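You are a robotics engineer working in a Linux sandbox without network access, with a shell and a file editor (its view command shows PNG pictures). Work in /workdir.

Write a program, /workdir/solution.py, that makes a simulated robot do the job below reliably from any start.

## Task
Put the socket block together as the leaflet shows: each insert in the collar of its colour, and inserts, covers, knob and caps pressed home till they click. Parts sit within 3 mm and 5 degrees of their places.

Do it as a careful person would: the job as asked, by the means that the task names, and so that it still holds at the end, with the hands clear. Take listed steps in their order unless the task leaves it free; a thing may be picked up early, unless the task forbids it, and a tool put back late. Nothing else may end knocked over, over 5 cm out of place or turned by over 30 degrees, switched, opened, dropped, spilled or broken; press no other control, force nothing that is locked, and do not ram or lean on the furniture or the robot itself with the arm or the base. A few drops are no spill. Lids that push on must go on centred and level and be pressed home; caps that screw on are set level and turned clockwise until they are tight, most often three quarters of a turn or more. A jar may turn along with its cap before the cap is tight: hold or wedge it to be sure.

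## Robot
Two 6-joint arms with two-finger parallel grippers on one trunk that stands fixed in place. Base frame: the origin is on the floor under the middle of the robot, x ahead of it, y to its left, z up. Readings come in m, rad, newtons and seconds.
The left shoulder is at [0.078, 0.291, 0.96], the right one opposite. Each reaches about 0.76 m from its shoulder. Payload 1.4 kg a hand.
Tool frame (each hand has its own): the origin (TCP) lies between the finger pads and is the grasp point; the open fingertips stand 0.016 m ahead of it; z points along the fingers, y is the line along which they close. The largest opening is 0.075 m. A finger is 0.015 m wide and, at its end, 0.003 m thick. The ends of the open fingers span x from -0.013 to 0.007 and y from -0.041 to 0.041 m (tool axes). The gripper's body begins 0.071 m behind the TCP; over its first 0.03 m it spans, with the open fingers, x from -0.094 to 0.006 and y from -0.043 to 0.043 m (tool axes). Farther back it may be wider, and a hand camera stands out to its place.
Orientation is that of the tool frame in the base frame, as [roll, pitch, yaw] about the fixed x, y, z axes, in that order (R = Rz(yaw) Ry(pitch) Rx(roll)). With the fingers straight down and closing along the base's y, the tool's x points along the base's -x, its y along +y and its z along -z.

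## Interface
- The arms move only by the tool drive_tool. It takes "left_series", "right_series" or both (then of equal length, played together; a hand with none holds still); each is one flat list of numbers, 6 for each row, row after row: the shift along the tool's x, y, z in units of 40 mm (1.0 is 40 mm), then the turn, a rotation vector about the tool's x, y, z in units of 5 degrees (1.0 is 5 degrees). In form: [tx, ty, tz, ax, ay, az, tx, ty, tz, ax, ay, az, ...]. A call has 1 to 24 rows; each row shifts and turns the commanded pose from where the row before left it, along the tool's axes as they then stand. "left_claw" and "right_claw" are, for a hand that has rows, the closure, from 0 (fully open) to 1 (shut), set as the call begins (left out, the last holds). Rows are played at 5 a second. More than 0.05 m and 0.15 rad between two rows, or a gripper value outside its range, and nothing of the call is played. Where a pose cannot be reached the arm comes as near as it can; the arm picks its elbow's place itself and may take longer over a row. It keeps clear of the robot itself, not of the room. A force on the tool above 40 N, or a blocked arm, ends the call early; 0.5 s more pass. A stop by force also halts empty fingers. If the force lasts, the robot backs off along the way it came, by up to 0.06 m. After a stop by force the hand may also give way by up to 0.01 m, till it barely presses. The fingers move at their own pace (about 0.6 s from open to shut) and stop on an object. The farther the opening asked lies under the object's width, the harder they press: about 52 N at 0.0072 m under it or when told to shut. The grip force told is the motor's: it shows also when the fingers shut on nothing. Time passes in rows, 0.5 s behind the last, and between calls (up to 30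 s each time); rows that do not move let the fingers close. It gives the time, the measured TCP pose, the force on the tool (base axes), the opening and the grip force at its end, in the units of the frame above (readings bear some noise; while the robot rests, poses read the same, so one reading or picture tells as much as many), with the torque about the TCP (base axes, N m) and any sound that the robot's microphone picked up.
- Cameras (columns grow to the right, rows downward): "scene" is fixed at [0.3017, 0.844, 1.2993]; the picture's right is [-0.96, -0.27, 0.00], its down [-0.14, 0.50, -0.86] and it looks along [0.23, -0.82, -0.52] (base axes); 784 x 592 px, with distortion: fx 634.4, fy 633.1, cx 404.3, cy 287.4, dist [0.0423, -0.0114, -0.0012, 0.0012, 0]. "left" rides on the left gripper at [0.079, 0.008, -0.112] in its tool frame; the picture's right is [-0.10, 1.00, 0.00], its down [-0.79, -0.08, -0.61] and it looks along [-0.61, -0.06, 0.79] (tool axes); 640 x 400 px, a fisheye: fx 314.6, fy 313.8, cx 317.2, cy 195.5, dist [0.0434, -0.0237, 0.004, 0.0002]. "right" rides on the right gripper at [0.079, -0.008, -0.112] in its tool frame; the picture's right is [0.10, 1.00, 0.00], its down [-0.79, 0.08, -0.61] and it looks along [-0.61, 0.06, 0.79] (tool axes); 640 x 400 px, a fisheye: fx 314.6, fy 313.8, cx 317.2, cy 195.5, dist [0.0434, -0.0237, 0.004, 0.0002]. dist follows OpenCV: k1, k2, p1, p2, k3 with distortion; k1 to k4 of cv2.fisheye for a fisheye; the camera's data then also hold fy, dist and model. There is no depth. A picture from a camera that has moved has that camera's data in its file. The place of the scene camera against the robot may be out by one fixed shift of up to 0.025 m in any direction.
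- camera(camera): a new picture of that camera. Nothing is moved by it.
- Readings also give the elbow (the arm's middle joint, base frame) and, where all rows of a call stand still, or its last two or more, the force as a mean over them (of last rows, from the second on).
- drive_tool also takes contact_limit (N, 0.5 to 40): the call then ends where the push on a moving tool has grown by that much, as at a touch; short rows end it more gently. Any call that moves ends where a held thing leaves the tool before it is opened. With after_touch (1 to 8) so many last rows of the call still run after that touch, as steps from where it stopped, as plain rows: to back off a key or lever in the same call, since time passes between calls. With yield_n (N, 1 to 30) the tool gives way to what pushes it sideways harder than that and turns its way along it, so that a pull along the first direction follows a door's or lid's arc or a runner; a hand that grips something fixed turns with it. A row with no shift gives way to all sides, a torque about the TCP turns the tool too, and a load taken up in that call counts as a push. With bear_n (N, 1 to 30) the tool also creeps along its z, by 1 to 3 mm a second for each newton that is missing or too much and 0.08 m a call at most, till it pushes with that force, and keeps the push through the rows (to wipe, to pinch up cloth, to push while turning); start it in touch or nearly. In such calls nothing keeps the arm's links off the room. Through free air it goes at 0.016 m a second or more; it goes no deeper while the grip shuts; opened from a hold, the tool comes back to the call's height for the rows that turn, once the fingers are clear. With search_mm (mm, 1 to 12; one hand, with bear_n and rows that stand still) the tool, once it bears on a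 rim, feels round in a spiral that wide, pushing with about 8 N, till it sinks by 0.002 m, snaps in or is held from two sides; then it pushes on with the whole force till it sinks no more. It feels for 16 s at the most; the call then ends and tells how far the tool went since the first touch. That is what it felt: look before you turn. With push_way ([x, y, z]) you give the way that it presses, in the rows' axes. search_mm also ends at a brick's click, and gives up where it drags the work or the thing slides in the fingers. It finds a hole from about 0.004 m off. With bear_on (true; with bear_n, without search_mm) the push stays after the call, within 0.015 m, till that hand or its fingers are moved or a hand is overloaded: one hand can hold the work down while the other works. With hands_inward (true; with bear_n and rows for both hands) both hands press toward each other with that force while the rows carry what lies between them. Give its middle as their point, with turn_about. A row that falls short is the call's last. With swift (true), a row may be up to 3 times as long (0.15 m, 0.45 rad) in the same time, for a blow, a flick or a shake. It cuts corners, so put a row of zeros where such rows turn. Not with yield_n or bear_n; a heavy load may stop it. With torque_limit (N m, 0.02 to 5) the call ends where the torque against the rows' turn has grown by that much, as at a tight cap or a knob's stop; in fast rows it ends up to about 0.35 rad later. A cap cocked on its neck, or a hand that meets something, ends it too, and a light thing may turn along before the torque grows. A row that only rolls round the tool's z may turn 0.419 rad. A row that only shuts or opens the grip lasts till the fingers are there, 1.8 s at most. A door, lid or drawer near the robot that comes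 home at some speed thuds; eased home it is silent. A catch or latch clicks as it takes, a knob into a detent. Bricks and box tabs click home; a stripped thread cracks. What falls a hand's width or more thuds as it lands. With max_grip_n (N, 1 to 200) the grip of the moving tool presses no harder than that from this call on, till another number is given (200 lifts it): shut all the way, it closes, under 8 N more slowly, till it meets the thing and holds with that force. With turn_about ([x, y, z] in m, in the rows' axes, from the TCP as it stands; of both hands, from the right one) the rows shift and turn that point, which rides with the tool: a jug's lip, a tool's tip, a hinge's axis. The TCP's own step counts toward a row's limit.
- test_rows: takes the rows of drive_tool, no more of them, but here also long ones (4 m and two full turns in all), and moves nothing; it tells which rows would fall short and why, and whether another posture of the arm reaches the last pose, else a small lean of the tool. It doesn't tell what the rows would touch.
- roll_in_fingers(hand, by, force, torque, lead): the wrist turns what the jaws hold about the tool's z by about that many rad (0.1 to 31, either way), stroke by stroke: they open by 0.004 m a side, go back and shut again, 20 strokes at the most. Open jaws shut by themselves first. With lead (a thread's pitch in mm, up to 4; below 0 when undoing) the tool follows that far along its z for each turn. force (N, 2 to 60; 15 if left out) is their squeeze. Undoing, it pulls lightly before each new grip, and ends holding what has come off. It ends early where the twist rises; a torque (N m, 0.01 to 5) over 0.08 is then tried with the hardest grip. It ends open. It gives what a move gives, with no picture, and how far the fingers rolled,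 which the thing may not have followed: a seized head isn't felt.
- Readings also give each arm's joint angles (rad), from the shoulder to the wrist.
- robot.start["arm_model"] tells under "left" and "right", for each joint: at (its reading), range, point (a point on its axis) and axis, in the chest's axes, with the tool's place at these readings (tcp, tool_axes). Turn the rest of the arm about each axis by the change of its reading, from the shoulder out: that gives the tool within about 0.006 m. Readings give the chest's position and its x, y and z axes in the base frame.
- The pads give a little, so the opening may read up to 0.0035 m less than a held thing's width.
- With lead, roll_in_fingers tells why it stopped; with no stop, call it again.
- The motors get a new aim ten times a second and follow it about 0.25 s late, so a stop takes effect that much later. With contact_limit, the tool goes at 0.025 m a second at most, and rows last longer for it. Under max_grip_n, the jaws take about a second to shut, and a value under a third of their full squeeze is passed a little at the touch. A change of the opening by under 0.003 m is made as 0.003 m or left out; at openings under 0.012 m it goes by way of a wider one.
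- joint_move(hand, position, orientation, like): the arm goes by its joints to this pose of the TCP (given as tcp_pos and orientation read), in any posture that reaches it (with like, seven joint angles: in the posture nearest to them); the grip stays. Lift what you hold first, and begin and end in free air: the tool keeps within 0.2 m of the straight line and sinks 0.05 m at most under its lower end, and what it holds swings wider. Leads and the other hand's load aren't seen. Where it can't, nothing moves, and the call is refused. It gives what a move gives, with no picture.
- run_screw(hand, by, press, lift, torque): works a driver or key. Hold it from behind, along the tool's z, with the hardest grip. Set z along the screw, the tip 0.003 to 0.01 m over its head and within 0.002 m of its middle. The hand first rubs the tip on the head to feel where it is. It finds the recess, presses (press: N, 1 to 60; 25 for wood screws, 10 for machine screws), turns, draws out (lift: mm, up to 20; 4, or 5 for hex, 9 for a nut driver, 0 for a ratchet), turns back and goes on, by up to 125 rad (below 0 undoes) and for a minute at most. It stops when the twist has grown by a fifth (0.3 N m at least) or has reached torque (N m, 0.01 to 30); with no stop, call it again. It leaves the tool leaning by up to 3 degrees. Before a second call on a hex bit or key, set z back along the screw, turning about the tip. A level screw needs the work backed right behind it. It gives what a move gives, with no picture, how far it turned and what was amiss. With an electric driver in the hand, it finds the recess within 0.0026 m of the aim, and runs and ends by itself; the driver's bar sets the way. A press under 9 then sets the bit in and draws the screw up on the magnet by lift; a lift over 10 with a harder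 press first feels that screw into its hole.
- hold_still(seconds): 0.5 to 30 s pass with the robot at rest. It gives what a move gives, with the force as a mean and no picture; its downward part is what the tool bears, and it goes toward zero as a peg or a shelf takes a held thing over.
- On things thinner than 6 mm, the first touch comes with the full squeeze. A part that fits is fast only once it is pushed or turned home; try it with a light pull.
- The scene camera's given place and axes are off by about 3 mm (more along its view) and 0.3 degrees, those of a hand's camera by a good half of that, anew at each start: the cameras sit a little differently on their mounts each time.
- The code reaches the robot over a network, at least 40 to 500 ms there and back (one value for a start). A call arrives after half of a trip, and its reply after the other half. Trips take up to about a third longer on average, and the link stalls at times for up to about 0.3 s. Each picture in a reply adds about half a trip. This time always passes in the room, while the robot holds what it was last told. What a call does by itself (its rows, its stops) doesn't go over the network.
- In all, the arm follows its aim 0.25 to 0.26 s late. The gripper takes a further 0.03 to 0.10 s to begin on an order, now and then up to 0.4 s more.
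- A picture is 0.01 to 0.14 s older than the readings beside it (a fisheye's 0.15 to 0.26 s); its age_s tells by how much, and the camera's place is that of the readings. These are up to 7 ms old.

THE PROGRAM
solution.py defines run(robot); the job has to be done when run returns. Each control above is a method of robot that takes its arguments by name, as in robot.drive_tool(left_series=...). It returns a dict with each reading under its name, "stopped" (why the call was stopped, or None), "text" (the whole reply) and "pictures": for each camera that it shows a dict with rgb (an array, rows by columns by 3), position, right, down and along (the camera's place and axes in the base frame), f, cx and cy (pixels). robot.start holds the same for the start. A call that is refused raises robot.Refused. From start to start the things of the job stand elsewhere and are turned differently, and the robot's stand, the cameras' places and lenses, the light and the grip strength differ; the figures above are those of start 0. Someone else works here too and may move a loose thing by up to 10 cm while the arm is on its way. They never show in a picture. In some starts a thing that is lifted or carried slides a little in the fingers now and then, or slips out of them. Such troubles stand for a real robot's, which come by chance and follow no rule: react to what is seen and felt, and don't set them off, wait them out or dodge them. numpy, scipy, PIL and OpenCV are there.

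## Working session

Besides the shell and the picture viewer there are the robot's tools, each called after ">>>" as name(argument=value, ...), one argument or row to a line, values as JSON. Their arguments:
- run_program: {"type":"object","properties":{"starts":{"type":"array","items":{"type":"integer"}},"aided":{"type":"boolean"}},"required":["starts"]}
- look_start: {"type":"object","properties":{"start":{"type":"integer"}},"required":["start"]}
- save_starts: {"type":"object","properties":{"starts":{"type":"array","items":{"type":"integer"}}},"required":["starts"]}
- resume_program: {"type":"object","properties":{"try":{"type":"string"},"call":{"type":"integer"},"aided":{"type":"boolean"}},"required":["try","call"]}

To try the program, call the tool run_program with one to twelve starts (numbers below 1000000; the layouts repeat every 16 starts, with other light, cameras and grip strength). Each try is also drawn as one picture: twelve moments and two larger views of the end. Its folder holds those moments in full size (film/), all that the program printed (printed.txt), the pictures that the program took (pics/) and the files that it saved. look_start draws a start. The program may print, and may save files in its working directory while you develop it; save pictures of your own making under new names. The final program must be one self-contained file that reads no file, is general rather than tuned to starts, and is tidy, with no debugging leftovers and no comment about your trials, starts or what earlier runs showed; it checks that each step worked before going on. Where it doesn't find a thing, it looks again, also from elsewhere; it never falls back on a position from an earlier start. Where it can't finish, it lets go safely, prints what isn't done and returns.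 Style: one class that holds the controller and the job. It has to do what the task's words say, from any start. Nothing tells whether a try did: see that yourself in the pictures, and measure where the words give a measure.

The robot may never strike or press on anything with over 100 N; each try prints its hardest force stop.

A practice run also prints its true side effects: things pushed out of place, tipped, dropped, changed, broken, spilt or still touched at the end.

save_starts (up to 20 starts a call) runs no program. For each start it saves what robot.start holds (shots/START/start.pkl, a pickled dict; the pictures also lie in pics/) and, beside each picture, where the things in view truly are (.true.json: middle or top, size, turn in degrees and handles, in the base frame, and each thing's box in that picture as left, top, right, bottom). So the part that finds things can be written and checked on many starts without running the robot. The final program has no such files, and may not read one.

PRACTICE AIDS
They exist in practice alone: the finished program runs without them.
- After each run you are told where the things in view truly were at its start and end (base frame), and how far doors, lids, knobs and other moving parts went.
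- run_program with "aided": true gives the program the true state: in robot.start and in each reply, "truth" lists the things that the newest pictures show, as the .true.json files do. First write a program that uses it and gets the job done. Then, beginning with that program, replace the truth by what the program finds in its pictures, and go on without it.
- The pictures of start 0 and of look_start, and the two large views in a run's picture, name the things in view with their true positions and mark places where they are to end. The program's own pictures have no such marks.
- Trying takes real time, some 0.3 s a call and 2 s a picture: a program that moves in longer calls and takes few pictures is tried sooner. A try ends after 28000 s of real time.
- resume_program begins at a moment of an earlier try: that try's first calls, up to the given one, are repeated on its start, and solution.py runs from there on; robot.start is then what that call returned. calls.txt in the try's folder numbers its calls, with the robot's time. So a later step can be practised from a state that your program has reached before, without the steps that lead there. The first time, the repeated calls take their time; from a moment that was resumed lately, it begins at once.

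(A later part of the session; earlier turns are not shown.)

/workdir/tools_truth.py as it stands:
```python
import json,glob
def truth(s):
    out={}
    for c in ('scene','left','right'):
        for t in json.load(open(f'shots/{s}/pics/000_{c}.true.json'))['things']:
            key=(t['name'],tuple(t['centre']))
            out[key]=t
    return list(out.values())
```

```bash
cd /workdir && ls runs | tail -30 | tr '\n' ' '; grep -h "depth\|seen at\|DONE\|see held\|see box\|plan\|closed" runs/02[12]*/dev.log | cut -c1-90 | sed 's/\[ */[/g; s/\([^ ]\)  */\1 /g' | head -120
```

```text
011_start12 012_start12 013_start1 013_start12 014_start1 014_start12 015_start1 016_start12 017_start14 018_start14 019_start12 020_start14 021_start14 022_start14 023_start16 023_start17 023_start18 023_start19 023_start20 023_start21 023_start22 023_start23 024_start24 024_start25 024_start26 024_start27 024_start28 024_start29 024_start30 024_start31    closed 55.4 56.0
   see held 0.78 [-0.1 -0.2 -0.8] [-0.1 1.9 -0.1]
   closed 55.199999999999996 56.0
   see held 0.69 [0.6 -0.2 -1.1] [-0.0 0.6 -0.0]
   closed 55.0 56.0
   see held 0.85 [1.1 -0.1 0.7] [-0.0 1.0 0.0]
plan socket cover 0.15 0.14 seat
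   closed 55.199999999999996 56.0
   see held 0.85 [0.1 -0.1 -0.8] [-0.1 0.3 0.0]
   see box 0.74 [-0.3 -4.4 -0.7] [0.0 -0.0 -0.1]
   see held 0.73 [0.4 -0.0 -0.6] [-0.0 0.1 -0.1]
   see box 0.76 [-0.2 3.3 0.6] [-0.2 -0.1 0.1]
   depth 7.0
   see box 0.8 [-1.1 -0.9 -0.9] [0.1 0.0 -0.3]
   seen at [-0.3 -0.5 1.8]
   see box 0.64 [1.5 -2.8 1.3] [-0.1 -0.2 -0.0]
DONE socket cover True
plan switch cover 0.12 0.19 seat
   closed 55.199999999999996 56.0
   see held 0.88 [0.3 -0.2 -2.4] [0.1 0.5 -0.1]
   see box 0.75 [3.8 5.1 1.0] [0.6 0.1 0.4]
   see held 0.76 [0.1 0.0 -0.2] [0.1 0.0 0.0]
   see box 0.77 [-0.6 1.1 -0.1] [-0.1 0.1 -0.1]
   depth 7.1
   see box 0.79 [-0.5 0.4 -0.1] [0.0 -0.2 0.1]
   seen at [-0.8 0.0 0.9]
   see box 0.66 [1.5 -2.3 0.8] [0.1 -0.0 -0.1]
DONE switch cover True
plan timer cover 0.81 0.3 seat
   closed 55.199999999999996 56.0
   see held 0.74 [-1.3 -0.3 -2.4] [0.1 0.2 -0.2]
   see box 0.7 [-7.5 -3.8 -5.5] [-1.3 0.0 -0.3]
   see held 0.69 [0.5 0.1 -0.6] [-0.0 -0.1 -0.1]
   see box 0.72 [-1.9 1.3 -0.5] [0.1 0.6 0.0]
   depth 6.9
   see box 0.77 [-0.7 -0.3 0.1] [0.1 -0.2 -0.1]
   seen at [-0.3 -0.0 1.2]
   see box 0.6 [1.6 -3.2 1.8] [-0.3 -0.2 -0.3]
DONE timer cover True
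plan knob 0.18 0.17 seat
   closed 26.9 27.0
   see held 0.81 [0.0 -0.1 -1.8] [-0.0 -0.6 0.0]
   see box 0.8 [-2.9 1.9 -0.8] [0.8 1.1 0.1]
   see held 0.8 [-0.3 -0.0 0.4] [0.0 -0.1 0.0]
   see box 0.76 [0.1 1.1 -0.3] [-0.1 -0.1 0.2]
   depth 8.8
   see box 0.71 [-1.0 0.4 -0.5] [0.0 0.0 0.0]
   seen at [-0.3 0.0 1.6]
   see box 0.71 [3.9 -4.4 1.6] [-0.7 -0.8 -0.2]
DONE knob True
plan cap 0.15 0.21 seat
   closed 20.0 23.0
   see held 0.68 [-1.6 0.1 -0.6] [-0.0 -5.3 0.0]
   see box 0.48 [2.6 9.6 -2.7] [0.8 2.7 -4.0]
   see held 0.69 [-0.6 0.0 1.2] [-0.0 -0.3 0.0]
   see box 0.4 [2.3 4.5 2.4] [-0.6 -0.9 -1.6]
   depth 5.1
   see box 0.43 [4.4 6.8 2.9] [1.5 -3.0 -1.0]
   seen at [9.1 10.4 8.1]
   see box 0.79 [-6.5 -0.4 8.2] [4.3 1.9 2.8]
DONE cap False
plan cap 0.07 0.24 seat
   closed 20.0 23.0
   see held 0.74 [-0.5 -0.0 2.0] [0.0 1.2 0.0]
   see box 0.83 [10.4 -3.7 -8.7] [-3.7 -1.4 4.7]
   see held 0.56 [-0.1 0.0 0.5] [0.0 2.1 0.0]
   see box 0.84 [-2.2 -1.9 1.3] [0.1 0.1 -0.4]
   depth 11.9
   see box 0.81 [-0.4 2.7 -1.8] [0.3 0.2 0.1]
   seen at [0.3 -0.1 1.2]
   see box 0.73 [0.6 -9.2 3.1] [-1.1 -0.6 -0.3]
DONE cap True
```

```bash
cd /workdir && grep -h "call" runs/02[012]*/dev.log | cut -c9-170 | sed 's/^[0-9]* //' | sort | uniq -c | sort -rn | head -12; cat t7.py | head -30; grep -h -A14 "press " runs/022*/dev.log | grep -v pic | cut -c1-80 | head -48
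```

```text
      5 ['heard: snap']
      1 ['stopped in row 10 (right hand): the arm was blocked (hand on something']
import pickle,sys,time,os
os.chdir('/workdir/v'); exec(open('/workdir/solution.py').read()); os.chdir('/workdir')
from tools_truth import truth
def log(*a): print(*a,end=' | ')
for s in map(int,sys.argv[1:]):
    st=pickle.load(open(f'shots/{s}/start.pkl','rb')); st['truth']=truth(s)
    r,J=setup(Record(start=st,Refused=Exception)); print('\nlayout',s)
    for p in J.parts:
        t0=time.time()
        try:
            step=J.plan(p); print(step.arm.name,round(np.degrees(np.arccos(-(p.pose@step.take)[2,2]))),step.width,round(time.time()-t0,1))
            p.seat=step.seat if step.seat is not None else p.seats[-1]
        except RuntimeError as e: print(e); p.seat=p.seats[0]
        p.done=True
   press left 14 0.11
   see box 0.64 [ 1.5 -2.8  1.3] [-0.1 -0.2 -0.0]
      tip [0.3 1.3 1.0] [0.4 0.4 1.5] 3
      tip [-0.6 -1.0  0.5] [ 0.0 -0.8  1.7] 3
   force 10
      tip [-0.6 -0.8  0.5] [ 3.3 -1.6  4.5] 3
   force 14
      tip [-0.4 -0.9  0.4] [-0.5 -0.3  4.3] 3
   force 18
      tip [-0.9 -0.9  0.1] [-1.7  0.2  3.9] 3
   force 22
      tip [-2.9 -2.1  0.8] [-2.8  1.5  1.9] 3
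   call 179 ['heard: snap']
   force 27
--
   press left 13 0.12
   see box 0.66 [ 1.5 -2.3  0.8] [ 0.1 -0.0 -0.1]
      tip [0.5 0.7 0.6] [-0.9  1.2  0.1] 4
      tip [ 0.5 -0.4 -0.2] [ 1.3 -0.2  1.5] 4
   force 10
      tip [-0.4 -0.7 -0.4] [-1.7  0.3  2.0] 4
   force 14
      tip [-0.2 -1.1 -0.5] [-2.0 -0.3  2.9] 4
   force 18
      tip [-0.7 -0.8 -0.4] [0.3 0.2 4.6] 4
   call 213 ['heard: snap']
   force 22
      tip [-1.0 -0.4 -1.3] [ 0.7 -0.1  2.5] 5
DONE switch cover True
--
   press left 15 0.17
   see box 0.6 [ 1.6 -3.2  1.8] [-0.3 -0.2 -0.3]
      tip [ 0.1  1.1 -0.3] [-4.5  1.6 -0.5] 5
      tip [-0.8 -1.9 -0.9] [-0.7 -0.2  2.6] 5
   force 10
      tip [-0.5 -2.2 -1.3] [-2.9  2.1  3.0] 5
   force 14
      tip [-0.1 -2.8 -0.7] [ 3.0 -2.2  2.1] 5
   force 18
      tip [-0.4 -2.9 -1.2] [-3.2  0.9  0.9] 5
   force 22
      tip [-1.2 -2.2 -1.0] [-0.8 -0.5  3.6] 5
   call 249 ['heard: snap']
   force 27
--
   press left 15 0.14
   see box 0.71 [ 3.9 -4.4  1.6] [-0.7 -0.8 -0.2]
      tip [-0.5  2.1  0.1] [-1.8  1.1  0.4] 6
```

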